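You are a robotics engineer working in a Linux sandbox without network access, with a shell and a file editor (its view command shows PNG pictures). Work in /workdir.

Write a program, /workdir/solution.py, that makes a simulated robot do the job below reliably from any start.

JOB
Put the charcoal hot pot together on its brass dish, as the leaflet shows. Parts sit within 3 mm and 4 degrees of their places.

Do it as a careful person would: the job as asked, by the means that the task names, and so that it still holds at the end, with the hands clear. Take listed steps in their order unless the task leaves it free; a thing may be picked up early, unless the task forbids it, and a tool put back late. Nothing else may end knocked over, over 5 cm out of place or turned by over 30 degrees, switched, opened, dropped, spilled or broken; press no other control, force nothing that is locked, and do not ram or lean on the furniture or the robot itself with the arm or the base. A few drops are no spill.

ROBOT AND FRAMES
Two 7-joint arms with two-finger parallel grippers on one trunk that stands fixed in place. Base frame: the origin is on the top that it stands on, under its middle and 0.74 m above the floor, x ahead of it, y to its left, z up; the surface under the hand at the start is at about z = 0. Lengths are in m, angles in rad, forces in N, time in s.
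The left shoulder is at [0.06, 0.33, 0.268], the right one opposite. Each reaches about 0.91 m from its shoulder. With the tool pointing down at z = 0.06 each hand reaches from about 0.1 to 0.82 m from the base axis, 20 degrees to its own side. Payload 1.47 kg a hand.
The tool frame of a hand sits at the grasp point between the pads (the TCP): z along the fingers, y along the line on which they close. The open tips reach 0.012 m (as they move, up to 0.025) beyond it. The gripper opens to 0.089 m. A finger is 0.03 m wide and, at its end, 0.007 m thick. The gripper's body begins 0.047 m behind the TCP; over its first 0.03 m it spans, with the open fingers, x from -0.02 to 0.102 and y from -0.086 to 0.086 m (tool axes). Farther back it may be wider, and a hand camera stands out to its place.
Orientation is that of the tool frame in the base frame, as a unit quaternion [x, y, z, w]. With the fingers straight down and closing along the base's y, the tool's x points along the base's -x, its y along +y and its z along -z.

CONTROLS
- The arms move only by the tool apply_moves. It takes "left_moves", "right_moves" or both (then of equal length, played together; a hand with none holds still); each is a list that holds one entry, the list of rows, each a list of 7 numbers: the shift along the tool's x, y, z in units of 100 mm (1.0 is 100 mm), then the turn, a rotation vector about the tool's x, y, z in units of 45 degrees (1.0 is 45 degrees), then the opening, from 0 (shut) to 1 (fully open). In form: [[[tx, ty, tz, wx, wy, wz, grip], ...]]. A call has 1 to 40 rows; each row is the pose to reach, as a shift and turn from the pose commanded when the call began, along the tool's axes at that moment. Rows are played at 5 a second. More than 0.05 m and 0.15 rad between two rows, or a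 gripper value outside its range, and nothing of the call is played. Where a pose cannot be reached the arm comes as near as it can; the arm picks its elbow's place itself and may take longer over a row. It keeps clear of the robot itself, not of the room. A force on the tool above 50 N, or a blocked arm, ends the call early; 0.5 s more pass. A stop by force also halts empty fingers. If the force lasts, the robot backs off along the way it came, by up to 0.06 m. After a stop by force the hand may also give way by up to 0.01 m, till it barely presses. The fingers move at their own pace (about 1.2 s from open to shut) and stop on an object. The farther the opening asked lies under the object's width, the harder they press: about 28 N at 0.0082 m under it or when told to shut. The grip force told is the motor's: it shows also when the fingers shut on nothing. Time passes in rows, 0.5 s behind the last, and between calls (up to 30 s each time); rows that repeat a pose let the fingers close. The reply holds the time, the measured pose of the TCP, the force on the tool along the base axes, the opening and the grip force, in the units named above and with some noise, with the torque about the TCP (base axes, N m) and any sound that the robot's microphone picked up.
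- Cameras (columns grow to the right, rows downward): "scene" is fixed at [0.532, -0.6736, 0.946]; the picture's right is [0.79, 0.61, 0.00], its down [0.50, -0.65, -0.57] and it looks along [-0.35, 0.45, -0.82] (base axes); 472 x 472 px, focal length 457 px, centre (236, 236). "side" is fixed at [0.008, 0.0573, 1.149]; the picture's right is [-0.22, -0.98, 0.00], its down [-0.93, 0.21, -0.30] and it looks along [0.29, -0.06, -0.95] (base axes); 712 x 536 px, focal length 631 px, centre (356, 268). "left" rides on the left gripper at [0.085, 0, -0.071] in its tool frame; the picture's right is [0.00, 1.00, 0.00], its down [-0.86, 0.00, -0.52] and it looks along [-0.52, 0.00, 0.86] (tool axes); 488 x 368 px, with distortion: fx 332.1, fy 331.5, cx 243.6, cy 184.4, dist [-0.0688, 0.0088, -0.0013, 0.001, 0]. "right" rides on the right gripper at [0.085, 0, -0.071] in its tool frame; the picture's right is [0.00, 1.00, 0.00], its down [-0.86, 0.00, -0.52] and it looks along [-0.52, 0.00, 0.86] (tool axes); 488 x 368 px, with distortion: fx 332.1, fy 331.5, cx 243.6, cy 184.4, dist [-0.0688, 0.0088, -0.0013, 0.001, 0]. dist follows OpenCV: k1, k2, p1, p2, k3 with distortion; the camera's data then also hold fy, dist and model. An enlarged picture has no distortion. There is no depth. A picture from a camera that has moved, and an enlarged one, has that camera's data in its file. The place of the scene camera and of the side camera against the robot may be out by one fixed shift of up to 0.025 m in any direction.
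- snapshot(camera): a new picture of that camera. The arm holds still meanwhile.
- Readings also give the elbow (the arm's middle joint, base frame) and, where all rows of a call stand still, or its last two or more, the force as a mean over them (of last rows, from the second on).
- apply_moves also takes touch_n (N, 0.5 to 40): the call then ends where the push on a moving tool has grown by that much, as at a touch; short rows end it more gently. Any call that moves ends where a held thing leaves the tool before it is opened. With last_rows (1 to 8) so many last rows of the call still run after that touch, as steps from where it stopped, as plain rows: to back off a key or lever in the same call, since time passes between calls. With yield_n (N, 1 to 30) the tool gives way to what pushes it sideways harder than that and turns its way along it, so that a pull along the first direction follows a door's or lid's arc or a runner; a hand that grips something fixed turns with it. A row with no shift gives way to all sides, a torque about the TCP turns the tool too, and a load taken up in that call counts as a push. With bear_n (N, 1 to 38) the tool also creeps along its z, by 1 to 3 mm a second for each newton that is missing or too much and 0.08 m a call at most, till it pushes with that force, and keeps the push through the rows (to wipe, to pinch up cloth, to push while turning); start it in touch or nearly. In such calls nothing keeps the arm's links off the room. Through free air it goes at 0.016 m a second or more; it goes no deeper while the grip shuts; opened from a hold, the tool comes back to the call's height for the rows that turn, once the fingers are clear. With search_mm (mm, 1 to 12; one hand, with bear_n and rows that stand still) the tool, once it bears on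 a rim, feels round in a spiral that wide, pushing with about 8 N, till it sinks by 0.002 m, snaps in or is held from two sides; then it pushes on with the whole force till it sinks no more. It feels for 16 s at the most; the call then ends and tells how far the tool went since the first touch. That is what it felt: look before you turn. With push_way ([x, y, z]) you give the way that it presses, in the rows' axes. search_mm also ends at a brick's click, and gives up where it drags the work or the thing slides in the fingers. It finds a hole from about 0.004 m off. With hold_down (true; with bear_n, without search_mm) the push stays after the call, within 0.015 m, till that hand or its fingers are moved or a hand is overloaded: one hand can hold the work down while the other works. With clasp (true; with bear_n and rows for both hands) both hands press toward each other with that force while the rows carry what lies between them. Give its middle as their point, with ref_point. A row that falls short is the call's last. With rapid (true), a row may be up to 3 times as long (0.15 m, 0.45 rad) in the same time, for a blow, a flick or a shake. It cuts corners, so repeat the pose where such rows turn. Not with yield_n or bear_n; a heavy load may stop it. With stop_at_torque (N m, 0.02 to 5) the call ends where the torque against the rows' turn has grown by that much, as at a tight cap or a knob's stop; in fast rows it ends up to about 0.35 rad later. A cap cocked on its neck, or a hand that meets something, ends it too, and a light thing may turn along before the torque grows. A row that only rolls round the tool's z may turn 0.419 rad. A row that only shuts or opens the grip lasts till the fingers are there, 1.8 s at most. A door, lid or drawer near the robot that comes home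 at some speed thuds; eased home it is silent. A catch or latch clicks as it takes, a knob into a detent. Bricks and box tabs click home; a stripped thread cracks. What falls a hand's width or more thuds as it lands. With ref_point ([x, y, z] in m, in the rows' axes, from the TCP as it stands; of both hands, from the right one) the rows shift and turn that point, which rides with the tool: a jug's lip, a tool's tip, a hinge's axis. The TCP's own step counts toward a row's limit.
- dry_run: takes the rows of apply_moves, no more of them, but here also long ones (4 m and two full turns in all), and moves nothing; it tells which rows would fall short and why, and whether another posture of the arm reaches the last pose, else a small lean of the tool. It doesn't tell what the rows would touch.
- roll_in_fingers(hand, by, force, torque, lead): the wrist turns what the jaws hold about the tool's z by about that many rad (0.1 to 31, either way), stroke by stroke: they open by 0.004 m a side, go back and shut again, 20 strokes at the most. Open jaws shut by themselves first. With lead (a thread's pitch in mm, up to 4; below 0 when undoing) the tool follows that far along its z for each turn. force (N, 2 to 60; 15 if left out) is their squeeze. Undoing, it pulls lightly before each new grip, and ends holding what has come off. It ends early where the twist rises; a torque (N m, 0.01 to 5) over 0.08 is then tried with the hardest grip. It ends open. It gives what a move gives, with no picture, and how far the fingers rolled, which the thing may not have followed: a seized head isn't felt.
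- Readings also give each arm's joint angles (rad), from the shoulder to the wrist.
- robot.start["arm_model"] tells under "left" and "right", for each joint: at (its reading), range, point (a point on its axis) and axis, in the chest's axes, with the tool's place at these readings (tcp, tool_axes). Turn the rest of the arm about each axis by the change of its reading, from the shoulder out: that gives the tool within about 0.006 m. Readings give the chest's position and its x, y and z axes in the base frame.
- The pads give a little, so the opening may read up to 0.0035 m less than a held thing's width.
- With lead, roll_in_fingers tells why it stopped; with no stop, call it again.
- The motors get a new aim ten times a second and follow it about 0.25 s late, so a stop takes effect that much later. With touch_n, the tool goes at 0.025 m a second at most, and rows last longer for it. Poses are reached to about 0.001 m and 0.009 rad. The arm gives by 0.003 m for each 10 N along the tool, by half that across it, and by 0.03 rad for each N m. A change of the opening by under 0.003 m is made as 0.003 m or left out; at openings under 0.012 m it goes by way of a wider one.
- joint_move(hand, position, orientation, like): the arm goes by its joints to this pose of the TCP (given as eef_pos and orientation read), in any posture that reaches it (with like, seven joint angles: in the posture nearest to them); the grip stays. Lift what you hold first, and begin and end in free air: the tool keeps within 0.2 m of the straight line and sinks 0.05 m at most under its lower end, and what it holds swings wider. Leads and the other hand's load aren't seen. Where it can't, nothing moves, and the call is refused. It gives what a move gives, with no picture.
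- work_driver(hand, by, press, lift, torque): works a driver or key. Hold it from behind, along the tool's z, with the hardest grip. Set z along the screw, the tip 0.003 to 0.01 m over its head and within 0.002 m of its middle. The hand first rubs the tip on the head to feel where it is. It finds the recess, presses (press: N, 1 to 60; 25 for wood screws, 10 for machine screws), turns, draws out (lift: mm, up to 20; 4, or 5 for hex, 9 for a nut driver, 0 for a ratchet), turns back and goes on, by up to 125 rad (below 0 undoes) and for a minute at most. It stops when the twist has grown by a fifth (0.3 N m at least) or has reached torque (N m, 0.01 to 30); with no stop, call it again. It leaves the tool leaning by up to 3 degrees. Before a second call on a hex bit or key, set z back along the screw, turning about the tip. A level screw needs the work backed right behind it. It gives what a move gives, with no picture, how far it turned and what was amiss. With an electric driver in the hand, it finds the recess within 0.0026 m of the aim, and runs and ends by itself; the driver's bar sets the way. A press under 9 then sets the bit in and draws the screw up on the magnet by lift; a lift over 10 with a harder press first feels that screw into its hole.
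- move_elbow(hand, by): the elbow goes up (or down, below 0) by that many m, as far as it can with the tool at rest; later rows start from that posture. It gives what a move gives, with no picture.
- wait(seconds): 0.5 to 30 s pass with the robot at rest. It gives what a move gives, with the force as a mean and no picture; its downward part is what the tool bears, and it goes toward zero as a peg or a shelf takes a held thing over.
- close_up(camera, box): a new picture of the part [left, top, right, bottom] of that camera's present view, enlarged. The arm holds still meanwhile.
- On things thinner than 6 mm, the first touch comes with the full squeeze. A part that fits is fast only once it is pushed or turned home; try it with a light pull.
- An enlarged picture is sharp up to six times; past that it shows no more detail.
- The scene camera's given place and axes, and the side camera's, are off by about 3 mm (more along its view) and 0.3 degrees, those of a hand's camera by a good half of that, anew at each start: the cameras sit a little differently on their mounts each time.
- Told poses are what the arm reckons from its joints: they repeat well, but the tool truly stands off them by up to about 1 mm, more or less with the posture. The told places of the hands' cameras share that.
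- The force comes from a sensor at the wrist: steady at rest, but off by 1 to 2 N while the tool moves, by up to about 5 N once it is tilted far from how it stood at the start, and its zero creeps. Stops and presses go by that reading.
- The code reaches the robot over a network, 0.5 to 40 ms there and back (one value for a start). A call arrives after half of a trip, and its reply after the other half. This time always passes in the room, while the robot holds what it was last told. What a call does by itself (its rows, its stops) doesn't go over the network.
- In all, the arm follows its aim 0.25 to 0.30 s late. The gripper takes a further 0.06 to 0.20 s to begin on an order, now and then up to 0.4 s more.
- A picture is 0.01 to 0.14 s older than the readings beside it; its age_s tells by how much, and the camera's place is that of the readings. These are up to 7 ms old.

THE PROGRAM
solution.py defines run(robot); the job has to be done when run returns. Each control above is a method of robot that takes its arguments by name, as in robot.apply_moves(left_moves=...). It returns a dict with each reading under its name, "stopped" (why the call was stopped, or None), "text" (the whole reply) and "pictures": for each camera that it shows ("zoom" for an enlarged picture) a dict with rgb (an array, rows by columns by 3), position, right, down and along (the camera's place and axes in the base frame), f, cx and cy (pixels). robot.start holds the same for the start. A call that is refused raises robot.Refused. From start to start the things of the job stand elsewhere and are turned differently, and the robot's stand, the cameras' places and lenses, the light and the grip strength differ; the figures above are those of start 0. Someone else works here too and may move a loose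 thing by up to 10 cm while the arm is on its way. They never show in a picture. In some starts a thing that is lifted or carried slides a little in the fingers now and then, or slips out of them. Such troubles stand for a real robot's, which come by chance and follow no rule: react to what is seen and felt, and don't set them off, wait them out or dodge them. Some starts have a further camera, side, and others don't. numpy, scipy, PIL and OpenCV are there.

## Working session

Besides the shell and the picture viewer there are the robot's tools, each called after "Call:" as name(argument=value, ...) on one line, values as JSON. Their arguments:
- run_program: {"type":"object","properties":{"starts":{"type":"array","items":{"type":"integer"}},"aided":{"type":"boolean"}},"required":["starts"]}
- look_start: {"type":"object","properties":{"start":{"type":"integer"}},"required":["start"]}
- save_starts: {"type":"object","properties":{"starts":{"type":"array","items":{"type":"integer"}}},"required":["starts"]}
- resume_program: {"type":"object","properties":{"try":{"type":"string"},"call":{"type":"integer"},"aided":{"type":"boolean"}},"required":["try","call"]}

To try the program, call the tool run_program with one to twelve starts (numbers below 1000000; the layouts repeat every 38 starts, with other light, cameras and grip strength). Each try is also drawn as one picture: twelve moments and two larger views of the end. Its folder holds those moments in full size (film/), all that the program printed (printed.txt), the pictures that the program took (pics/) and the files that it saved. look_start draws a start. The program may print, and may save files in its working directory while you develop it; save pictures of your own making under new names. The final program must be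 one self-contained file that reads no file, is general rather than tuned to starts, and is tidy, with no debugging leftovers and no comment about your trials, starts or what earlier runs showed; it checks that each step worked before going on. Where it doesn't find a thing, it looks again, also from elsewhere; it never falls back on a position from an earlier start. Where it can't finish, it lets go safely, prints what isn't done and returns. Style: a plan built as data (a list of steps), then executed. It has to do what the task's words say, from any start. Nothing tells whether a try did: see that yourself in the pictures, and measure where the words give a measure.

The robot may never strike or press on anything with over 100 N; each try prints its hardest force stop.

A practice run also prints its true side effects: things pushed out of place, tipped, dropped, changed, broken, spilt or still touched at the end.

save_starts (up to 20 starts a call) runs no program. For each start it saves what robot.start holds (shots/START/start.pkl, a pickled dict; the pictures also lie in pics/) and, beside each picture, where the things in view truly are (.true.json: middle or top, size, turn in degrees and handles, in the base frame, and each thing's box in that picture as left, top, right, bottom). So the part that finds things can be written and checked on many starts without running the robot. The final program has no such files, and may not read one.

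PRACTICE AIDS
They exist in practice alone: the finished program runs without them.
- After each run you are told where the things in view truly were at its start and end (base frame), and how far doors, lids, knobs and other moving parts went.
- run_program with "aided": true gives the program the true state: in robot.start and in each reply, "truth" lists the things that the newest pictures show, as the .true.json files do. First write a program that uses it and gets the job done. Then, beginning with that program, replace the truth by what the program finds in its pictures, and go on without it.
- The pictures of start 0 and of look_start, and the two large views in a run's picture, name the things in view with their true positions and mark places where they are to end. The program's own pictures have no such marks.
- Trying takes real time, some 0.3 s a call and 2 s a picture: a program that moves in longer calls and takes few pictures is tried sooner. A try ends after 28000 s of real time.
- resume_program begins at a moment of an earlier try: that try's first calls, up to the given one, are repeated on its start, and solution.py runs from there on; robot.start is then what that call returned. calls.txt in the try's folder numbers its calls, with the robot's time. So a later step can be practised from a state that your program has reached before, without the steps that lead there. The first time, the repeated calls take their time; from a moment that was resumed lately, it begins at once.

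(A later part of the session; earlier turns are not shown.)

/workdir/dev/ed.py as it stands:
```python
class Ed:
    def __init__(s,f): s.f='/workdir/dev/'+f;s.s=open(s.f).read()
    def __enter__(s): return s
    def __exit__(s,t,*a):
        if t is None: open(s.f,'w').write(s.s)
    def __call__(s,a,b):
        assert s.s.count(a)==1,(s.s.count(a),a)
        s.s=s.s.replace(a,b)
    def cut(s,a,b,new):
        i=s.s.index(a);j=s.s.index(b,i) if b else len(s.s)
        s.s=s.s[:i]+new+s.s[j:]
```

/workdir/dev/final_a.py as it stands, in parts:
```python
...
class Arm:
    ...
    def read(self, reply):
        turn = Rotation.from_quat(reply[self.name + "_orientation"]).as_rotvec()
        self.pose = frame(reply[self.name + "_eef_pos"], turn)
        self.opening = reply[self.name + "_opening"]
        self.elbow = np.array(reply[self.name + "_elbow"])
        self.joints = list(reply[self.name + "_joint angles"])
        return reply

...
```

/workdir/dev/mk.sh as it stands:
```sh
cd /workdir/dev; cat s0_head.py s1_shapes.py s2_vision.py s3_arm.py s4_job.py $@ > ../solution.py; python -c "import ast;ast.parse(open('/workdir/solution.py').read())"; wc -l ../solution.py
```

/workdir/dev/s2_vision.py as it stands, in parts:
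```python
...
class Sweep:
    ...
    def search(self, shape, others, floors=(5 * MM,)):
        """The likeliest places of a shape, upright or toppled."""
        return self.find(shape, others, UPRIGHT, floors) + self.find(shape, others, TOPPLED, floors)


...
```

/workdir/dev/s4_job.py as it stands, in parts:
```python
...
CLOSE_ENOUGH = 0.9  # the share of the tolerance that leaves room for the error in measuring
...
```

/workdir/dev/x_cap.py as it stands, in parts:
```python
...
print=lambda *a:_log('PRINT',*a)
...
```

Call:
run_program(starts=[193,159,35,213,45,47,86,32], aided=true)

```text
start 193: the program ran to its end; ended at 2090 s after 1305 calls; force stops 0; side effects: none; picture: runs/036_start193/film.png
truly, at the start (base frame, m): brass dish middle [0.428, -0.203, 0.01], turned 98.0 degrees; ash pan middle [0.213, 0.086, 0.023], turned -178.0 degrees; brass fire stand middle [0.171, 0.222, 0.037], turned -100.0 degrees; iron grate middle [0.194, -0.36, 0.023], turned 165.0 degrees; charcoal briquette middle [0.336, 0.006, 0.03], turned 88.0 degrees; copper hot pot middle [0.394, 0.238, 0.07], turned 113.0 degrees; broth divider middle [0.171, -0.569, 0.026], turned 115.0 degrees; copper ring lid middle [0.471, -0.542, 0.032], turned -165.0 degrees; chimney pipe middle [0.483, 0.017, 0.036], turned 163.0 degrees; damper cap middle [0.442, -0.348, 0.027], turned 70.0 degrees; white board middle [0.361, 0.156, 0.005], turned -90.0 degrees; cream board middle [0.363, -0.494, 0.005], turned -91.0 degrees; hot pot leaflet middle [0.638, -0.196, 0.133], turned -90.0 degrees
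truly, at the end (base frame, m): brass dish middle [0.428, -0.203, 0.01], turned 98.0 degrees; ash pan middle [0.428, -0.203, 0.018], turned 178.0 degrees; brass fire stand middle [0.428, -0.204, 0.036], turned 170.0 degrees; charcoal briquette middle [0.429, -0.204, 0.071], turned 50.0 degrees; copper hot pot middle [0.429, -0.202, 0.117], turned -10.0 degrees; broth divider middle [0.426, -0.22, 0.094], turned 170.0 degrees; copper ring lid middle [0.429, -0.202, 0.141], turned -9.0 degrees; chimney pipe middle [0.428, -0.202, 0.191], turned -145.0 degrees; damper cap middle [0.428, -0.202, 0.227], turned 125.0 degrees; white board middle [0.361, 0.156, 0.005], turned -90.0 degrees; cream board middle [0.363, -0.494, 0.005], turned -91.0 degrees; bamboo tray middle [0.528, 0.5, 0.011], turned -90.0 degrees
robot 2090s real 2271s cpu 447s pics 474

start 159: the program ran to its end; ended at 1697 s after 1054 calls; force stops 0; side effects: none; picture: runs/036_start159/film.png
truly, at the start (base frame, m): brass dish middle [0.4, -0.05, 0.01], turned 74.0 degrees; ash pan middle [0.199, 0.15, 0.022], turned 36.0 degrees; brass fire stand middle [0.222, 0.337, 0.041], turned -130.0 degrees; iron grate middle [0.273, -0.225, 0.025], turned 173.0 degrees; charcoal briquette middle [0.304, 0.108, 0.03], turned 28.0 degrees; copper hot pot middle [0.513, 0.33, 0.07], turned -150.0 degrees; broth divider middle [0.245, -0.43, 0.033], turned -169.0 degrees; copper ring lid middle [0.46, -0.481, 0.031], turned 79.0 degrees; chimney pipe middle [0.46, 0.126, 0.036], turned -176.0 degrees; damper cap middle [0.421, -0.271, 0.027], turned -86.0 degrees; hot pot leaflet middle [0.649, -0.114, 0.133], turned -90.0 degrees; white board middle [0.363, 0.24, 0.005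], turned -90.0 degrees; cream board middle [0.357, -0.367, 0.005], turned -89.0 degrees
truly, at the end (base frame, m): brass dish middle [0.4, -0.05, 0.01], turned 74.0 degrees; ash pan middle [0.4, -0.049, 0.018], turned 67.0 degrees; brass fire stand middle [0.4, -0.05, 0.036], turned 81.0 degrees; iron grate middle [0.4, -0.05, 0.06], turned -159.0 degrees; charcoal briquette middle [0.4, -0.051, 0.071], turned 22.0 degrees; copper hot pot middle [0.401, -0.051, 0.117], turned -99.0 degrees; broth divider middle [0.384, -0.047, 0.094], turned 80.0 degrees; copper ring lid middle [0.4, -0.053, 0.141], turned 81.0 degrees; chimney pipe middle [0.401, -0.051, 0.191], turned -164.0 degrees; damper cap middle [0.401, -0.051, 0.227], turned -104.0 degrees; cream board middle [0.357, -0.367, 0.005], turned -89.0 degrees; white board middle [0.363, 0.24, 0.005], turned -90.0 degrees; bamboo tray middle [0.528, 0.6, 0.011], turned -90.0 degrees
robot 1697s real 1946s cpu 394s pics 410

start 35: the program ran to its end; ended at 1728 s after 1098 calls; force stops 0; side effects: none; picture: runs/036_start35/film.png
truly, at the start (base frame, m): brass dish middle [0.328, -0.19, 0.01], turned 51.0 degrees; ash pan middle [0.233, -0.013, 0.023], turned 163.0 degrees; brass fire stand middle [0.232, 0.184, 0.041], turned -45.0 degrees; iron grate middle [0.19, -0.425, 0.025], turned 61.0 degrees; charcoal briquette middle [0.369, 0.015, 0.03], turned 131.0 degrees; copper hot pot middle [0.427, 0.217, 0.07], turned -103.0 degrees; broth divider middle [0.149, -0.598, 0.029], turned -119.0 degrees; copper ring lid middle [0.418, -0.584, 0.032], turned 109.0 degrees; chimney pipe middle [0.473, 0.009, 0.036], turned -170.0 degrees; damper cap middle [0.413, -0.369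, 0.027], turned 65.0 degrees; white board middle [0.349, 0.14, 0.005], turned -87.0 degrees; cream board middle [0.322, -0.496, 0.005], turned -85.0 degrees; hot pot leaflet middle [0.652, -0.149, 0.133], turned -90.0 degrees
truly, at the end (base frame, m): brass dish middle [0.328, -0.19, 0.01], turned 51.0 degrees; ash pan middle [0.328, -0.19, 0.018], turned 132.0 degrees; brass fire stand middle [0.328, -0.19, 0.036], turned -71.0 degrees; iron grate middle [0.329, -0.19, 0.06], turned 79.0 degrees; charcoal briquette middle [0.329, -0.191, 0.071], turned 109.0 degrees; copper hot pot middle [0.328, -0.19, 0.117], turned -71.0 degrees; broth divider middle [0.315, -0.178, 0.094], turned 49.0 degrees; copper ring lid middle [0.33, -0.189, 0.141], turned 107.0 degrees; chimney pipe middle [0.327, -0.19, 0.191], turned -176.0 degrees; damper cap middle [0.327, -0.19, 0.227], turned 124.0 degrees; white board middle [0.349, 0.14, 0.005], turned -87.0 degrees; cream board middle [0.322, -0.496, 0.005], turned -85.0 degrees; bamboo tray middle [0.528, 0.5, 0.011], turned -90.0 degrees
robot 1728s real 1969s cpu 409s pics 424

start 213: the program ran to its end; ended at 1815 s after 1146 calls; force stops 0; side effects: none; picture: runs/036_start213/film.png
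truly, at the start (base frame, m): brass dish middle [0.333, -0.186, 0.01], turned -101.0 degrees; ash pan middle [0.158, -0.011, 0.013], turned -25.0 degrees; brass fire stand middle [0.245, 0.244, 0.041], turned -80.0 degrees; iron grate middle [0.143, -0.442, 0.021], turned -72.0 degrees; charcoal briquette middle [0.327, -0.033, 0.026], turned 17.0 degrees; copper hot pot middle [0.462, 0.229, 0.07], turned 114.0 degrees; broth divider middle [0.215, -0.629, 0.029], turned 26.0 degrees; copper ring lid middle [0.479, -0.552, 0.032], turned -94.0 degrees; chimney pipe middle [0.481, 0.006, 0.036], turned -40.0 degrees; damper cap middle [0.32, -0.375, 0.027], turned 60.0 degrees; cream board middle [0.333, -0.474, 0.005], turned -88.0 degrees; white board middle [0.363, 0.14, 0.005], turned -90.0 degrees; hot pot leaflet middle [0.65, -0.202, 0.133], turned -91.0 degrees
truly, at the end (base frame, m): brass dish middle [0.333, -0.186, 0.01], turned -101.0 degrees; ash pan middle [0.333, -0.186, 0.018], turned -25.0 degrees; brass fire stand middle [0.333, -0.186, 0.036], turned -140.0 degrees; iron grate middle [0.333, -0.186, 0.06], turned 40.0 degrees; charcoal briquette middle [0.333, -0.185, 0.071], turned 100.0 degrees; copper hot pot middle [0.333, -0.187, 0.117], turned 40.0 degrees; broth divider middle [0.315, -0.19, 0.094], turned 100.0 degrees; copper ring lid middle [0.332, -0.187, 0.141], turned -139.0 degrees; chimney pipe middle [0.333, -0.186, 0.191], turned -103.0 degrees; damper cap middle [0.332, -0.186, 0.227], turned 105.0 degrees; white board middle [0.363, 0.14, 0.005], turned -90.0 degrees; cream board middle [0.333, -0.474, 0.005], turned -88.0 degrees; bamboo tray middle [0.528, 0.5, 0.011], turned -90.0 degrees
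robot 1815s real 2076s cpu 430s pics 438

start 45: the program ran to its end; ended at 2047 s after 1246 calls; force stops 0; side effects: none; picture: runs/036_start45/film.png
truly, at the start (base frame, m): brass dish middle [0.4, -0.05, 0.01], turned 74.0 degrees; ash pan middle [0.199, 0.15, 0.022], turned 36.0 degrees; brass fire stand middle [0.222, 0.337, 0.041], turned -130.0 degrees; iron grate middle [0.273, -0.225, 0.025], turned 173.0 degrees; charcoal briquette middle [0.304, 0.108, 0.03], turned 28.0 degrees; copper hot pot middle [0.513, 0.33, 0.07], turned -150.0 degrees; broth divider middle [0.245, -0.43, 0.033], turned -169.0 degrees; copper ring lid middle [0.459, -0.481, 0.031], turned 79.0 degrees; chimney pipe middle [0.46, 0.126, 0.036], turned -176.0 degrees; damper cap middle [0.421, -0.271, 0.027], turned -86.0 degrees; white board middle [0.363, 0.24, 0.005], turned -90.0 degrees; hot pot leaflet middle [0.649, -0.115, 0.133], turned -90.0 degrees; cream board middle [0.357, -0.367, 0.005], turned -89.0 degrees; bamboo tray middle [0.528, 0.6, 0.011], turned -90.0 degrees
truly, at the end (base frame, m): brass dish middle [0.4, -0.05, 0.01], turned 74.0 degrees; brass fire stand middle [0.4, -0.049, 0.036], turned 79.0 degrees; iron grate middle [0.4, -0.05, 0.06], turned -162.0 degrees; charcoal briquette middle [0.4, -0.05, 0.071], turned 19.0 degrees; copper hot pot middle [0.4, -0.048, 0.117], turned -103.0 degrees; broth divider middle [0.404, -0.065, 0.094], turned -163.0 degrees; copper ring lid middle [0.4, -0.049, 0.141], turned 78.0 degrees; chimney pipe middle [0.399, -0.048, 0.191], turned 163.0 degrees; damper cap middle [0.399, -0.049, 0.227], turned -28.0 degrees; cream board middle [0.357, -0.367, 0.005], turned -89.0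 degrees; white board middle [0.363, 0.24, 0.005], turned -90.0 degrees; bamboo tray middle [0.528, 0.6, 0.011], turned -90.0 degrees
robot 2047s real 2248s cpu 458s pics 465

start 47: the program ran to its end; ended at 1597 s after 1017 calls; force stops 0; side effects: none; picture: runs/036_start47/film.png
truly, at the start (base frame, m): brass dish middle [0.362, -0.166, 0.01], turned -177.0 degrees; ash pan middle [0.142, -0.019, 0.013], turned 57.0 degrees; brass fire stand middle [0.207, 0.211, 0.041], turned 12.0 degrees; iron grate middle [0.192, -0.395, 0.024], turned -47.0 degrees; charcoal briquette middle [0.361, 0.009, 0.03], turned 0.0 degrees; copper hot pot middle [0.398, 0.244, 0.07], turned 96.0 degrees; broth divider middle [0.206, -0.586, 0.029], turned -82.0 degrees; copper ring lid middle [0.492, -0.644, 0.029], turned -176.0 degrees; chimney pipe middle [0.433, 0.007, 0.036], turned -92.0 degrees; damper cap middle [0.366, -0.369, 0.027], turned 85.0 degrees; hot pot leaflet middle [0.649, -0.156, 0.133], turned -90.0 degrees; white board middle [0.352, 0.124, 0.005], turned -92.0 degrees; cream board middle [0.362, -0.518, 0.005], turned -88.0 degrees
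truly, at the end (base frame, m): brass dish middle [0.362, -0.166, 0.01], turned -177.0 degrees; ash pan middle [0.363, -0.167, 0.018], turned 28.0 degrees; brass fire stand middle [0.362, -0.166, 0.036], turned -47.0 degrees; iron grate middle [0.362, -0.166, 0.06], turned -17.0 degrees; charcoal briquette middle [0.363, -0.166, 0.071], turned -47.0 degrees; copper hot pot middle [0.362, -0.165, 0.117], turned -48.0 degrees; broth divider middle [0.375, -0.152, 0.094], turned -48.0 degrees; copper ring lid middle [0.36, -0.164, 0.141], turned -47.0 degrees; chimney pipe middle [0.361, -0.165, 0.191], turned -112.0 degrees; damper cap middle [0.361, -0.166, 0.227], turned 128.0 degrees; cream board middle [0.362, -0.518, 0.005], turned -88.0 degrees; white board middle [0.352, 0.124, 0.005], turned -92.0 degrees; bamboo tray middle [0.528, 0.5, 0.011], turned -90.0 degrees
robot 1597s real 1842s cpu 376s pics 400

start 86: the program ran to its end; ended at 1611 s after 1023 calls; force stops 0; side effects: none; picture: runs/036_start86/film.png
truly, at the start (base frame, m): brass dish middle [0.312, -0.206, 0.01], turned -114.0 degrees; ash pan middle [0.152, -0.015, 0.013], turned -147.0 degrees; brass fire stand middle [0.224, 0.156, 0.041], turned 92.0 degrees; iron grate middle [0.219, -0.423, 0.025], turned -83.0 degrees; charcoal briquette middle [0.303, 0.029, 0.03], turned 139.0 degrees; copper hot pot middle [0.448, 0.236, 0.07], turned 91.0 degrees; broth divider middle [0.161, -0.585, 0.029], turned -130.0 degrees; copper ring lid middle [0.472, -0.595, 0.031], turned 133.0 degrees; chimney pipe middle [0.467, -0.009, 0.036], turned -34.0 degrees; damper cap middle [0.418, -0.378, 0.027], turned 3.0 degrees; hot pot leaflet middle [0.646, -0.165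, 0.133], turned -90.0 degrees; white board middle [0.36, 0.142, 0.005], turned -91.0 degrees; cream board middle [0.335, -0.51, 0.005], turned -83.0 degrees
truly, at the end (base frame, m): brass dish middle [0.312, -0.206, 0.01], turned -114.0 degrees; ash pan middle [0.312, -0.205, 0.018], turned -147.0 degrees; brass fire stand middle [0.312, -0.206, 0.036], turned 61.0 degrees; iron grate middle [0.312, -0.206, 0.06], turned -29.0 degrees; charcoal briquette middle [0.312, -0.206, 0.071], turned 121.0 degrees; copper hot pot middle [0.312, -0.206, 0.117], turned 62.0 degrees; broth divider middle [0.295, -0.196, 0.094], turned 61.0 degrees; copper ring lid middle [0.311, -0.205, 0.141], turned 62.0 degrees; chimney pipe middle [0.312, -0.205, 0.191], turned -73.0 degrees; damper cap middle [0.313, -0.205, 0.227], turned 46.0 degrees; white board middle [0.36, 0.142, 0.005], turned -91.0 degrees; cream board middle [0.335, -0.51, 0.005], turned -83.0 degrees; bamboo tray middle [0.528, 0.5, 0.011], turned -90.0 degrees
robot 1611s real 1851s cpu 380s pics 400

start 32: the program ran to its end; ended at 1664 s after 1030 calls; force stops 0; side effects: none; picture: runs/036_start32/film.png
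truly, at the start (base frame, m): brass dish middle [0.339, 0.037, 0.01], turned 175.0 degrees; ash pan middle [0.212, 0.206, 0.023], turned 20.0 degrees; brass fire stand middle [0.185, 0.427, 0.039], turned -145.0 degrees; iron grate middle [0.204, -0.17, 0.025], turned 51.0 degrees; charcoal briquette middle [0.339, 0.225, 0.03], turned -92.0 degrees; copper hot pot middle [0.457, 0.444, 0.07], turned 154.0 degrees; broth divider middle [0.286, -0.408, 0.031], turned -64.0 degrees; copper ring lid middle [0.491, -0.35, 0.032], turned -175.0 degrees; chimney pipe middle [0.419, 0.207, 0.036], turned 173.0 degrees; damper cap middle [0.32, -0.151, 0.027], turned 86.0 degrees; hot pot leaflet middle [0.638, 0.03, 0.133], turned -90.0 degrees; white board middle [0.358, 0.345, 0.005], turned -92.0 degrees; cream board middle [0.357, -0.283, 0.005], turned -91.0 degrees; bamboo tray middle [0.528, 0.7, 0.011], turned -90.0 degrees
truly, at the end (base frame, m): brass dish middle [0.339, 0.037, 0.01], turned 175.0 degrees; brass fire stand middle [0.339, 0.037, 0.036], turned 152.0 degrees; iron grate middle [0.338, 0.037, 0.06], turned 62.0 degrees; copper hot pot middle [0.34, 0.037, 0.117], turned -27.0 degrees; broth divider middle [0.33, 0.054, 0.094], turned 33.0 degrees; copper ring lid middle [0.34, 0.037, 0.141], turned -24.0 degrees; chimney pipe middle [0.339, 0.038, 0.191], turned 157.0 degrees; damper cap middle [0.338, 0.039, 0.227], turned 128.0 degrees; cream board middle [0.357, -0.283, 0.005], turned -91.0 degrees; white board middle [0.358, 0.345, 0.005], turned -92.0 degrees; bamboo tray middle [0.528, 0.7, 0.011], turned -90.0 degrees
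robot 1664s real 1966s cpu 414s pics 402
```

```bash
cd /workdir/dev && cp final_a.py ../solution.py; python e5.py 036; grep -a -E "PRINT|EXPT" ../runs/036_*/log.txt | cut -c9-170; grep -a -h "fit#.*brass dish" ../runs/036_*/log.txt | awk '{print $8}' | sort -n | uniq -c | head -8
```

```text
pipe 4/0 16 stops Counter({'': 16})
  lid top down [0.  0.  0.  0.  0.  0.  0.  0.  0.1 0.1 0.1 0.1 0.1 0.1 0.1 0.1]
  lid down open [0.  0.  0.  0.  0.  0.  0.  0.  0.  0.1 0.1 0.1 0.1 0.1 0.1 0.1]
  lid open back [0.  0.  0.  0.  0.  0.  0.  0.  0.  0.  0.  0.  0.1 0.1 0.1 0.2]
  pot all [0.  0.  0.1 0.1 0.1 0.1 0.1 0.2 0.2 0.2 0.2 0.2 0.4 0.4 0.4 0.5]
  lid end [0.3 0.4 0.4 0.4 0.6 0.7 0.9 0.9 1.  1.1 1.1 1.2 1.2 2.5 2.8 2.9]
pipe 7/1 16 stops Counter({'': 16})
  lid top down [0.  0.  0.  0.  0.  0.  0.  0.  0.  0.  0.  0.  0.1 0.1 0.1 0.1]
  lid down open [0.  0.  0.  0.  0.  0.  0.  0.  0.  0.  0.1 0.1 0.1 0.1 0.1 0.1]
  lid open back [0.  0.  0.  0.  0.  0.  0.  0.  0.  0.1 0.1 0.1 0.1 0.1 0.1 0.1]
  pot all [0.  0.  0.  0.  0.1 0.1 0.1 0.1 0.2 0.2 0.2 0.3 0.3 0.4 0.4 0.6]
  lid end [0.4 0.4 0.4 0.6 0.7 0.7 1.  1.  1.1 1.1 1.3 1.4 1.5 2.1 2.9 3. ]
pipe 7/0 16 stops Counter({'': 15, 'F50': 1})
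  lid top down [0.  0.  0.  0.  0.  0.  0.  0.  0.  0.  0.  0.1 0.1 0.1 0.1 0.1]
  lid down open [0.  0.  0.  0.  0.  0.  0.  0.  0.1 0.1 0.1 0.1 0.1 0.1 0.1 0.1]
  lid open back [0.  0.  0.  0.  0.  0.  0.  0.  0.  0.1 0.1 0.1 0.1 0.1 0.1 0.1]
  pot all [0.1 0.1 0.1 0.1 0.1 0.1 0.1 0.1 0.2 0.2 0.2 0.2 0.2 0.2 0.3 0.4]
  lid end [0.3 0.3 0.4 0.7 0.7 1.  1.1 1.1 1.4 1.4 1.7 2.1 2.4 2.9 3.1 3.6]
     159 F50 [-0.7 -3.5  0.4  0.7] [-0.6 -3.6  0.4  0.7] [-0.7 -3.5  0.3  0.6] F [-0.1 -0.4  1.1]
pipe 4/1 16 stops Counter({'': 14, 'F50': 2})
  lid top down [0.  0.  0.  0.  0.  0.  0.  0.  0.  0.  0.1 0.1 0.1 0.1 0.4 0.6]
  lid down open [0.  0.  0.  0.  0.  0.  0.  0.  0.1 0.1 0.1 0.1 0.1 0.1 0.1 0.1]
  lid open back [0.  0.  0.  0.  0.  0.  0.  0.  0.  0.1 0.1 0.1 0.1 0.1 0.1 0.1]
  pot all [0.  0.1 0.1 0.1 0.1 0.1 0.2 0.2 0.2 0.2 0.3 0.3 0.4 0.5 0.7 0.8]
  lid end [0.3 0.3 0.5 0.8 0.9 0.9 1.1 1.1 1.4 1.5 1.7 2.1 2.5 2.9 3.1 3.6]
     35 F50 [ 1.5  1.4 -2.   0.7] [ 1.5  1.3 -2.   0.7] [ 1.5  1.4 -2.   0.7] F [0.  0.1 0.2]
     45 F50 [-0.5  1.5 -1.7  0.8] [-0.5  1.5 -1.7  0.8] [-0.5  1.6 -1.7  0.8] F [-0.4 -1.1  1.3]
cap 1.5/0 24 stops Counter({'': 24})
  lid top down [0.  0.  0.  0.  0.  0.  0.  0.  0.  0.  0.  0.  0.  0.  0.  0.  0.1 0.1 0.1 0.1 0.1 0.1 0.1 0.1]
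  lid down open [0.  0.  0.  0.  0.  0.  0.  0.  0.  0.  0.  0.  0.  0.  0.  0.  0.  0.  0.  0.1 0.1 0.1 0.1 0.1]
  lid open back [0.  0.  0.  0.  0.  0.  0.  0.  0.  0.  0.  0.  0.  0.  0.  0.  0.  0.  0.  0.  0.1 0.1 0.1 0.1]
  pot all [0.  0.  0.  0.  0.  0.1 0.1 0.1 0.1 0.1 0.1 0.1 0.1 0.1 0.1 0.1 0.1 0.1 0.2 0.2 0.2 0.2 0.2 0.3]
  lid end [0.3 0.4 0.8 0.8 0.8 0.9 0.9 1.1 1.1 1.1 1.5 1.5 1.5 1.7 1.7 2.2 2.2 2.2 3.1 3.2 3.2 3.5 3.5 3.5]
cap 4/1 24 stops Counter({'': 24})
  lid top down [0.  0.  0.  0.  0.  0.  0.  0.  0.  0.  0.  0.  0.  0.  0.  0.  0.  0.  0.  0.  0.  0.1 0.1 0.8]
  lid down open [0.  0.  0.  0.  0.  0.  0.  0.  0.  0.  0.  0.  0.  0.  0.  0.  0.  0.  0.  0.  0.1 0.1 0.1 0.1]
  lid open back [0.  0.  0.  0.  0.  0.  0.  0.  0.  0.  0.  0.  0.  0.  0.1 0.1 0.1 0.1 0.1 0.1 0.1 0.1 0.1 0.1]
  pot all [0.  0.  0.  0.1 0.1 0.1 0.1 0.1 0.1 0.1 0.1 0.1 0.1 0.1 0.1 0.1 0.1 0.2 0.2 0.2 0.3 0.3 0.4 0.7]
  lid end [0.4 0.8 0.8 0.8 0.9 0.9 1.  1.1 1.1 1.1 1.5 1.5 1.5 1.6 1.7 2.1 2.2 2.2 3.1 3.1 3.2 3.5 3.5 3.5]
cap 4/0 24 stops Counter({'': 24})
  lid top down [0.  0.  0.  0.  0.  0.  0.  0.  0.  0.  0.  0.  0.  0.  0.  0.  0.  0.  0.  0.  0.  0.1 0.1 0.1]
  lid down open [0.  0.  0.  0.  0.  0.  0.  0.  0.  0.  0.  0.  0.  0.  0.  0.  0.  0.  0.1 0.1 0.1 0.1 0.1 0.1]
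  lid open back [0.  0.  0.  0.  0.  0.  0.  0.  0.  0.  0.  0.  0.  0.  0.  0.  0.  0.  0.  0.  0.1 0.1 0.1 0.1]
  pot all [0.  0.  0.  0.  0.  0.  0.  0.1 0.1 0.1 0.1 0.1 0.1 0.1 0.1 0.1 0.1 0.1 0.1 0.1 0.2 0.2 0.3 0.4]
  lid end [0.4 0.4 0.8 0.8 0.8 0.9 0.9 1.  1.1 1.1 1.1 1.4 1.5 1.5 1.7 2.2 2.2 2.2 3.1 3.1 3.2 3.5 3.5 3.5]
cap 1.5/1 24 stops Counter({'': 24})
  lid top down [0.  0.  0.  0.  0.  0.  0.  0.  0.  0.  0.  0.  0.  0.  0.  0.  0.  0.  0.  0.  0.  0.1 0.1 0.1]
  lid down open [0.  0.  0.  0.  0.  0.  0.  0.  0.  0.  0.  0.  0.  0.  0.  0.  0.  0.  0.  0.  0.  0.1 0.1 0.1]
  lid open back [0.  0.  0.  0.  0.  0.  0.  0.  0.  0.  0.  0.  0.  0.  0.  0.  0.  0.  0.  0.  0.  0.  0.1 0.1]
  pot all [0.  0.  0.  0.1 0.1 0.1 0.1 0.1 0.1 0.1 0.1 0.1 0.1 0.1 0.2 0.2 0.2 0.2 0.2 0.3 0.3 0.3 0.4 0.4]
  lid end [0.4 0.4 0.8 0.8 0.8 0.9 0.9 0.9 1.1 1.1 1.1 1.4 1.5 1.5 1.7 2.2 2.2 2.2 3.1 3.1 3.2 3.5 3.5 3.6]
036_start159/log.txt:1015.8 c619 PRINT fit the damper cap: the damper cap has moved
036_start159/log.txt:1696.9 c1054 PRINT The hot pot is put together.
036_start193/log.txt: 176.6 c92 PRINT fit the ash pan: the left hand was stopped in row 20 (left hand): the held thing left the tool; the commanded pose is now th
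036_start193/log.txt: 240.0 c128 PRINT fit the ash pan: the right hand was stopped in row 4 (right hand): the held thing left the tool; the commanded pose is now 
036_start193/log.txt: 469.7 c266 PRINT fit the charcoal briquette: the left hand was stopped in row 4 (left hand): the held thing left the tool; the commanded pos
036_start193/log.txt: 906.8 c513 EXPT the right hand was stopped in row 20 (right hand): the held thing left the tool; the commanded pose is now the measured one
036_start193/log.txt:1043.5 c594 PRINT re: the ring lid does not sit in its place
036_start193/log.txt:2089.5 c1305 PRINT The hot pot is put together.
036_start213/log.txt: 871.7 c522 EXPT the ring lid does not sit in its place
036_start213/log.txt:1814.8 c1146 PRINT The hot pot is put together.
036_start32/log.txt:1663.6 c1030 PRINT The hot pot is put together.
036_start35/log.txt: 170.5 c88 PRINT fit the ash pan: the left hand was stopped in row 4 (left hand): the held thing left the tool; the commanded pose is now the 
036_start35/log.txt: 351.8 c198 PRINT fit the iron grate: the iron grate has moved
036_start35/log.txt:1727.9 c1098 PRINT The hot pot is put together.
036_start45/log.txt:1526.3 c926 EXPT the ring lid does not sit in its place
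036_start45/log.txt:2047.0 c1246 PRINT The hot pot is put together.
036_start47/log.txt:1596.7 c1017 PRINT The hot pot is put together.
036_start86/log.txt:1610.8 c1023 PRINT The hot pot is put together.
      7 0.00
      9 0.02
      2 0.03
      1 0.04
      1 0.15
      1 0.59
      3 0.66
     11 0.67
```

```bash
cd /workdir/dev && cat > e13.py <<'E'
import glob,re,numpy as np,sys
for f in sorted(glob.glob('/workdir/runs/036_*/log.txt')):
    last={};print(f.split('/')[3])
    prev=None
    for l in open(f):
        w=l.split();cur=None
        if 'EXP' in w:
            i=w.index('lid');cur=(' '.join(w[3:6]),np.array([float(x) for x in w[i+1:i+4]]),w[1])
        elif 'measure ring lid' in l:
            m=re.search(r'\[(.*)\]',l)
            cur=('measure'+l.split(']')[-1].rstrip() if m else 'None',np.array([float(x) for x in m.group(1).split()]) if m else np.full(3,99),w[1])
        if cur:
            if prev and (np.hypot(*(cur[1]-prev[1])[:2])>1.2 or abs(cur[1][2]-prev[1][2])>0.7): print('   ',prev[2],prev[0],prev[1],'->',cur[2],cur[0],cur[1])
            prev=cur
E
python e13.py
```

```text
036_start159
    c543 measure z 0.1 tilt 0.0 [1.  0.7 0.2] -> c562 pipe 7/0 top [-0.7 -3.5  0.4]
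036_start193
    c460 measure z 0.0 tilt 0.0 [-0.3  0.5  0.4] -> c479 pipe 4/0 top [-2.5 -1.3 -0.4]
    c481 pipe 4/0 down [-2.4 -1.4 -0.1] -> c483 pipe 4/0 open [-2.3 -1.3 -0.9]
    c485 pipe 4/0 back [-2.4 -1.5 -0.5] -> c491 measure z 4.7 tilt 3.6 [-3.   4.2 -1.3]
    c568 measure z 4.7 tilt 3.6 [-2.9  4.3 -1.2] -> c642 measure z 0.0 tilt 0.0 [-0.2  0.7  0.8]
036_start213
    c434 measure z -0.0 tilt 0.0 [-0.5  0.9 -1.3] -> c453 pipe 7/0 top [-1.2  1.2 -0.6]
    c465 measure z 0.0 tilt 0.0 [-1.2  1.2 -0.9] -> c484 pipe 4/1 top [-0.5 -0.8 -0.4]
    c484 pipe 4/1 top [-0.5 -0.8 -0.4] -> c486 pipe 4/1 down [-0.5 -0.8  3.2]
    c486 pipe 4/1 down [-0.5 -0.8  3.2] -> c488 pipe 4/1 open [-0.5 -0.8 -1.5]
    c490 pipe 4/1 back [-0.5 -0.8 -2.1] -> c496 measure z 0.0 tilt 0.0 [-0.5 -0.8  7.6]
    c496 measure z 0.0 tilt 0.0 [-0.5 -0.8  7.6] -> c577 measure z 0.1 tilt 0.0 [-0.  -0.2 -0.6]
    c801 measure z -0.1 tilt 0.0 [ 0.1 -0.4 -0.6] -> c820 cap 4/1 top [-0.9 -0.4  0.6]
036_start32
    c431 measure z 0.1 tilt 0.0 [ 0.5 -0.7  0.4] -> c450 pipe 7/0 top [-0.3 -2.5  2.5]
    c524 measure z 0.0 tilt 0.0 [-0.3 -2.6  2.6] -> c543 pipe 7/1 top [ 1.3 -0.1  3.2]
036_start35
    c589 measure z 0.1 tilt 0.0 [ 0.1  1.1 -0.2] -> c608 pipe 7/1 top [ 1.4  1.6 -2. ]
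036_start45
    c599 measure z 0.0 tilt 0.0 [-1.2 -0.  -0.2] -> c618 pipe 4/1 top [-0.5  1.5 -1.7]
    c827 measure z -0.0 tilt 0.0 [-0.7  1.5 -1.7] -> c846 cap 4/1 top [ 0.2 -0.5  0. ]
    c852 cap 4/1 back [ 0.9 -1.3 -0. ] -> c858 measure z 8.8 tilt 9.0 [ 3.5 -3.5  3.3]
    c858 measure z 8.8 tilt 9.0 [ 3.5 -3.5  3.3] -> c974 measure z 0.1 tilt 0.0 [-0.1  0.4 -1.2]
036_start47
    c387 measure z 0.1 tilt 0.0 [-0.7 -0.6  0.1] -> c406 pipe 7/1 top [-1.9  2.2 -0.1]
036_start86
```

```bash
cd /workdir/dev && python - <<'E'
from ed import Ed
with Ed('s4_job.py') as e:
    e("min(0.65 + 0.07 * len(self.tried), CLOSE_ENOUGH)","min(0.7 + 0.07 * len(self.tried), CLOSE_ENOUGH)");e("(17, 11, 3.5)","(17, 11, 3)")
E
sh mk.sh; cat > tidy.py <<'E'
import ast,re,collections
s=open('/workdir/solution.py').read();t=ast.parse(s)
print('long',[i+1 for i,l in enumerate(s.splitlines()) if len(l)>111])
words=collections.Counter(re.findall(r'[A-Za-z_]\w*',s));names=set()
for n in ast.walk(t):
    if isinstance(n,(ast.FunctionDef,ast.ClassDef)): names.add(n.name)
    if isinstance(n,ast.Name) and isinstance(n.ctx,ast.Store): names.add(n.id)
    if isinstance(n,ast.Attribute) and isinstance(n.ctx,ast.Store): names.add(n.attr)
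    if isinstance(n,ast.alias): names.add(n.asname or n.name)
    if isinstance(n,ast.arg): names.add(n.arg)
print('unused',[n for n in names if words[n]<2])
print([l for l in s.splitlines() if re.search(r'open\(|pickle|truth|start \d|trial|debug',l)])
E
python tidy.py; diff final_a.py ../solution.py | grep '^>' | head -150
```

```text
1762 ../solution.py
long []
unused []
['    def in_the_open(self, arm, pose):', '        start, end = self.in_the_open(arm, arm.pose), self.in_the_open(arm, goal)']
>     LID: Part(POT, 119, (70, 16, 8, 1.8),
>               [Grip((58, 0, 35), 7, 17.5, 24), Grip((78, 0, 5), 9, 10, 32, roll=101, spin=90),
>     PIPE: Part(POT, 165, (22, 16, 4),
>     CAP: Part(PIPE, 210, (17, 11, 3),
> TOLERANCE = np.array([3 * MM, 4 * DEG])
> CLOSE_ENOUGH = 0.9  # the share of the tolerance that leaves room for the error in measuring
>         self.offsets = dict.fromkeys(SEATS, np.zeros(3))  # x, y and yaw of the fitted parts, from the site
>         self.misfit = None  # a part that was found off its place and has not been taken up since
>     def seat(self, shape, x, y, yaw):
>         return frame((x, y, SEATS[shape])) @ self.site @ spun(yaw)
> 
>         return Body(shape, self.seat(shape, *self.offsets[shape]))
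> 
>     def offset_of(self, body):
>         turn, fold = yaw_of(body.pose) - yaw_of(self.site), body.shape.fold
>         return np.r_[(body.pose - self.site)[:2, 3], wrap(turn, 2 * np.pi / fold) if fold else 0.0]
>         self.site = frame(self.site[:3, 3], (window_bearing(stand, views) + np.pi / 2) * UP)
>     def sight(self, view, marks, *bodies):
>         """How far off its place a view shows the first of some wide parts that it shows; else None."""
>         for mark in [self.seated(shape) for shape in marks if shape in self.built]:
>             score, seen = best_fit(mark, [view], [*bodies, *self.bodies(but=mark.shape)], LEVEL)
>             if score >= CONVINCING:
>                 return middle_of(seen) - middle_of(mark)
>         """Pictures of the hot pot from the left and the right, made to agree on where the dish is."""
>         views = []
>         for view in [self.close_look(arm, *bodies) for arm in self.arms]:
>             shift = self.sight(view, (DISH, POT))
>             if shift is not None:
>                 view.camera = frame(-shift) @ view.camera
>                 views.append(view)
>         return views
>             shift = self.sight(self.close_look(arm), (DISH, POT))
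>             if shift is not None:
>                 self.site = frame(shift * (1, 1, 0)) @ self.site
>     def measure(self, body, views):
>         """Where a fitted part has come to rest, or None; it is measured finest if it lies flat."""
>         shape, others = body.shape, self.bodies(but=body.shape)
>         score, body = best_fit(body, views, others)
>         if score < CONVINCING and not (shape is POT and LID in self.built):
>             return None
>         flat = frame((*middle_of(body)[:2], SEATS[shape]), yaw_of(body.pose) * UP)
>         if is_near(flat, body.pose, 1.8 * MM, 3 * DEG):
>             return fit(Body(shape, flat), views, others, 1.5 * MM, LEVEL)
>         return body
> 
>         """Where a held part is, measured in each view against its base so that camera errors cancel.
>         Gives None if no view shows both the part and the hot pot.
>         base, others = self.seated(PARTS[body.shape].base), self.bodies()
>         firmness, pull, shifts = np.zeros((6, 6)), np.zeros(6), []
>             shift = self.sight(view, (LID, POT, DISH), seen)
>             if shift is None:
>                 shifts.append(shift * (1, 1, 0))
>                 blockers = [seen, *self.bodies(but=base.shape)]
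>                 below = fit(Body(base.shape, frame(shift) @ base.pose), [view], blockers, 1.5 * MM, SNUG)
>                 step -= step_between(base, below)
>         if not shifts:
>         moved = frame(np.mean(shifts, 0))
>         self.site = moved @ self.site
>         return Body(body.shape, moved @ nudged(body, np.linalg.solve(firmness, pull)).pose)
>     def over_seat(self, body, height, share=0.5):
>         It follows only a share of the offset of the part's base, lest errors add up.
>         x, y, yaw = share * self.offsets[PARTS[body.shape].base]
>         turn = yaw - self.offset_of(body)[2] if body.shape.fold else 0.0
>         return lifted(self.seat(body.shape, x, y, yaw_of(body.pose) - yaw_of(self.site) + turn), height)
> 
>     def sits(self, body, share):
>         """Whether a part is within a share of the tolerance, going both by its base and by the dish."""
>         return all(is_near(self.over_seat(body, 0, way), body.pose, *share * TOLERANCE) for way in (0, 1))
>         if shape is self.misfit or not self.sits(body, 0.5):
>             self.misfit = None
>         """Check from both sides that a part sits in its place, and the pot and lid under it in theirs.
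> 
>         The first tries have to come closer than later ones.
>         """
>         body = self.measure(self.loose[shape], views)
>         self.offsets[shape] = self.offset_of(body)
>         for lower in (POT, LID):
>             if lower in self.built[:-1]:
>                 self.review(lower, views)
>         if not self.sits(body, min(0.7 + 0.07 * len(self.tried), CLOSE_ENOUGH)):
>         body = self.measure(self.seated(shape), views)
>         if body:
>             self.offsets[shape] = self.offset_of(body)
>         if not (body and self.sits(body, CLOSE_ENOUGH)):
>         self.misfit = shape
```

```bash
cd /workdir/dev && cp ../solution.py final_b.py && cat chk32.py && ls ../runs/036_start32 | grep -v "^v[0-9]\|state"
```

```text
import numpy as np
N='dish pan stand grate briq pot div lid pipe cap'.split();Z=dict(zip(N,(10,18,36,60,71,117,94,141,191,227)));F=dict(grate=30,briq=60,pot=180,div=120,lid=180)
D={
26:[(357,-123,10,-83),(357,-123,18,44),(358,-123,36,30),None,(357,-123,71,-30),(356,-123,117,30),(348,-107,94,30),(357,-124,141,29),(357,-123,191,0),(357,-123,227,0)],
27:[(389,-66,10,0),(389,-67,18,0),(388,-67,36,132),(388,-67,60,102),(388,-66,71,71),(389,-67,117,-49),(406,-73,94,-109),(388,-67,141,-49),(388,-67,191,0),(388,-67,227,0)],
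28:[(357,-89,10,0),(357,-88,18,0),(357,-89,36,-45),(357,-89,60,45),(357,-88,71,-45),(357,-89,117,-45),(362,-106,94,-165),(357,-89,141,135),(357,-89,191,0),(357,-88,227,0)],
29:[(389,-156,10,0),(389,-156,18,0),(388,-156,36,-72),(388,-156,60,-72),None,(389,-157,117,-73),(406,-150,94,-72),(389,-157,141,107),(389,-156,191,0),(389,-156,227,0)],
30:[(315,140,10,0),(316,139,18,0),(316,140,36,20),(316,139,60,-10),(315,140,71,-40),(316,140,117,-160),(333,136,94,-100),(316,139,141,20),(316,140,191,0),(316,141,227,0)],
31:[(351,40,10,0),(351,40,18,0),(352,40,36,161),(351,40,60,71),(352,40,71,-139),(351,41,117,161),(345,23,94,161),(351,40,141,-19),(350,41,191,0),(351,41,227,0)],
32:[(339,37,10,0),None,(338,37,36,152),(339,38,60,62),None,(339,36,117,-28),(330,20,94,152),(339,36,141,-28),(339,37,191,0),(338,37,227,0)],
33:[(416,33,10,0),(416,33,18,0),(416,33,36,-55),(416,33,60,96),(416,33,71,-175),(416,33,117,126),(418,15,94,-174),(417,33,141,-54),(416,34,191,0),(416,34,227,0)],
34:[(399,-182,10,0),(399,-182,18,0),(399,-182,36,-1),(399,-183,60,-91),(399,-182,71,-62),(399,-181,117,179),(400,-163,94,-2),(399,-182,141,-2),(399,-181,191,0),(399,-181,227,0)],
35:[(328,-190,10,0),(328,-190,18,0),(328,-190,36,-76),(328,-190,60,104),(329,-190,71,104),(328,-190,117,-76),(316,-177,94,43),(328,-190,141,103),(328,-191,191,0),(327,-191,227,0)],
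36:[(397,2,10,0),(397,2,18,0),(397,2,36,-19),(397,3,60,160),(397,4,71,-79),(398,2,117,160),(410,-11,94,-140),(398,2,141,-19),(398,3,191,0),(398,4,227,0)],
37:[(365,46,10,0),(365,46,18,0),(365,46,36,118),(365,46,60,-152),(365,46,71,-123),(365,46,117,118),(380,36,94,-122),(365,45,141,-62),(365,46,191,0),(365,47,227,0)]}
for s,r in D.items():
    P=dict(zip(N,r));d=np.array(P['dish'][:2]);off=[];ang=[]
    for n,p in P.items():
        if p is None: continue
        xy=np.array(p[:2],float)
        if n=='div': a=np.radians(p[3]);xy-=18.3*np.array([-np.sin(a),np.cos(a)])
        off.append(np.hypot(np.linalg.norm(xy-d),p[2]-Z[n]))
        if n in F: ang.append(abs((p[3]-P['stand'][3]+F[n]/2)%F[n]-F[n]/2))
    print(s,f'worst {max(off):.1f} mm {max(ang):.0f} deg','not listed:',[n for n in N if P[n] is None])
calls.txt
film
film.png
fits.pkl
log.txt
pics
printed.txt
solution.py
```

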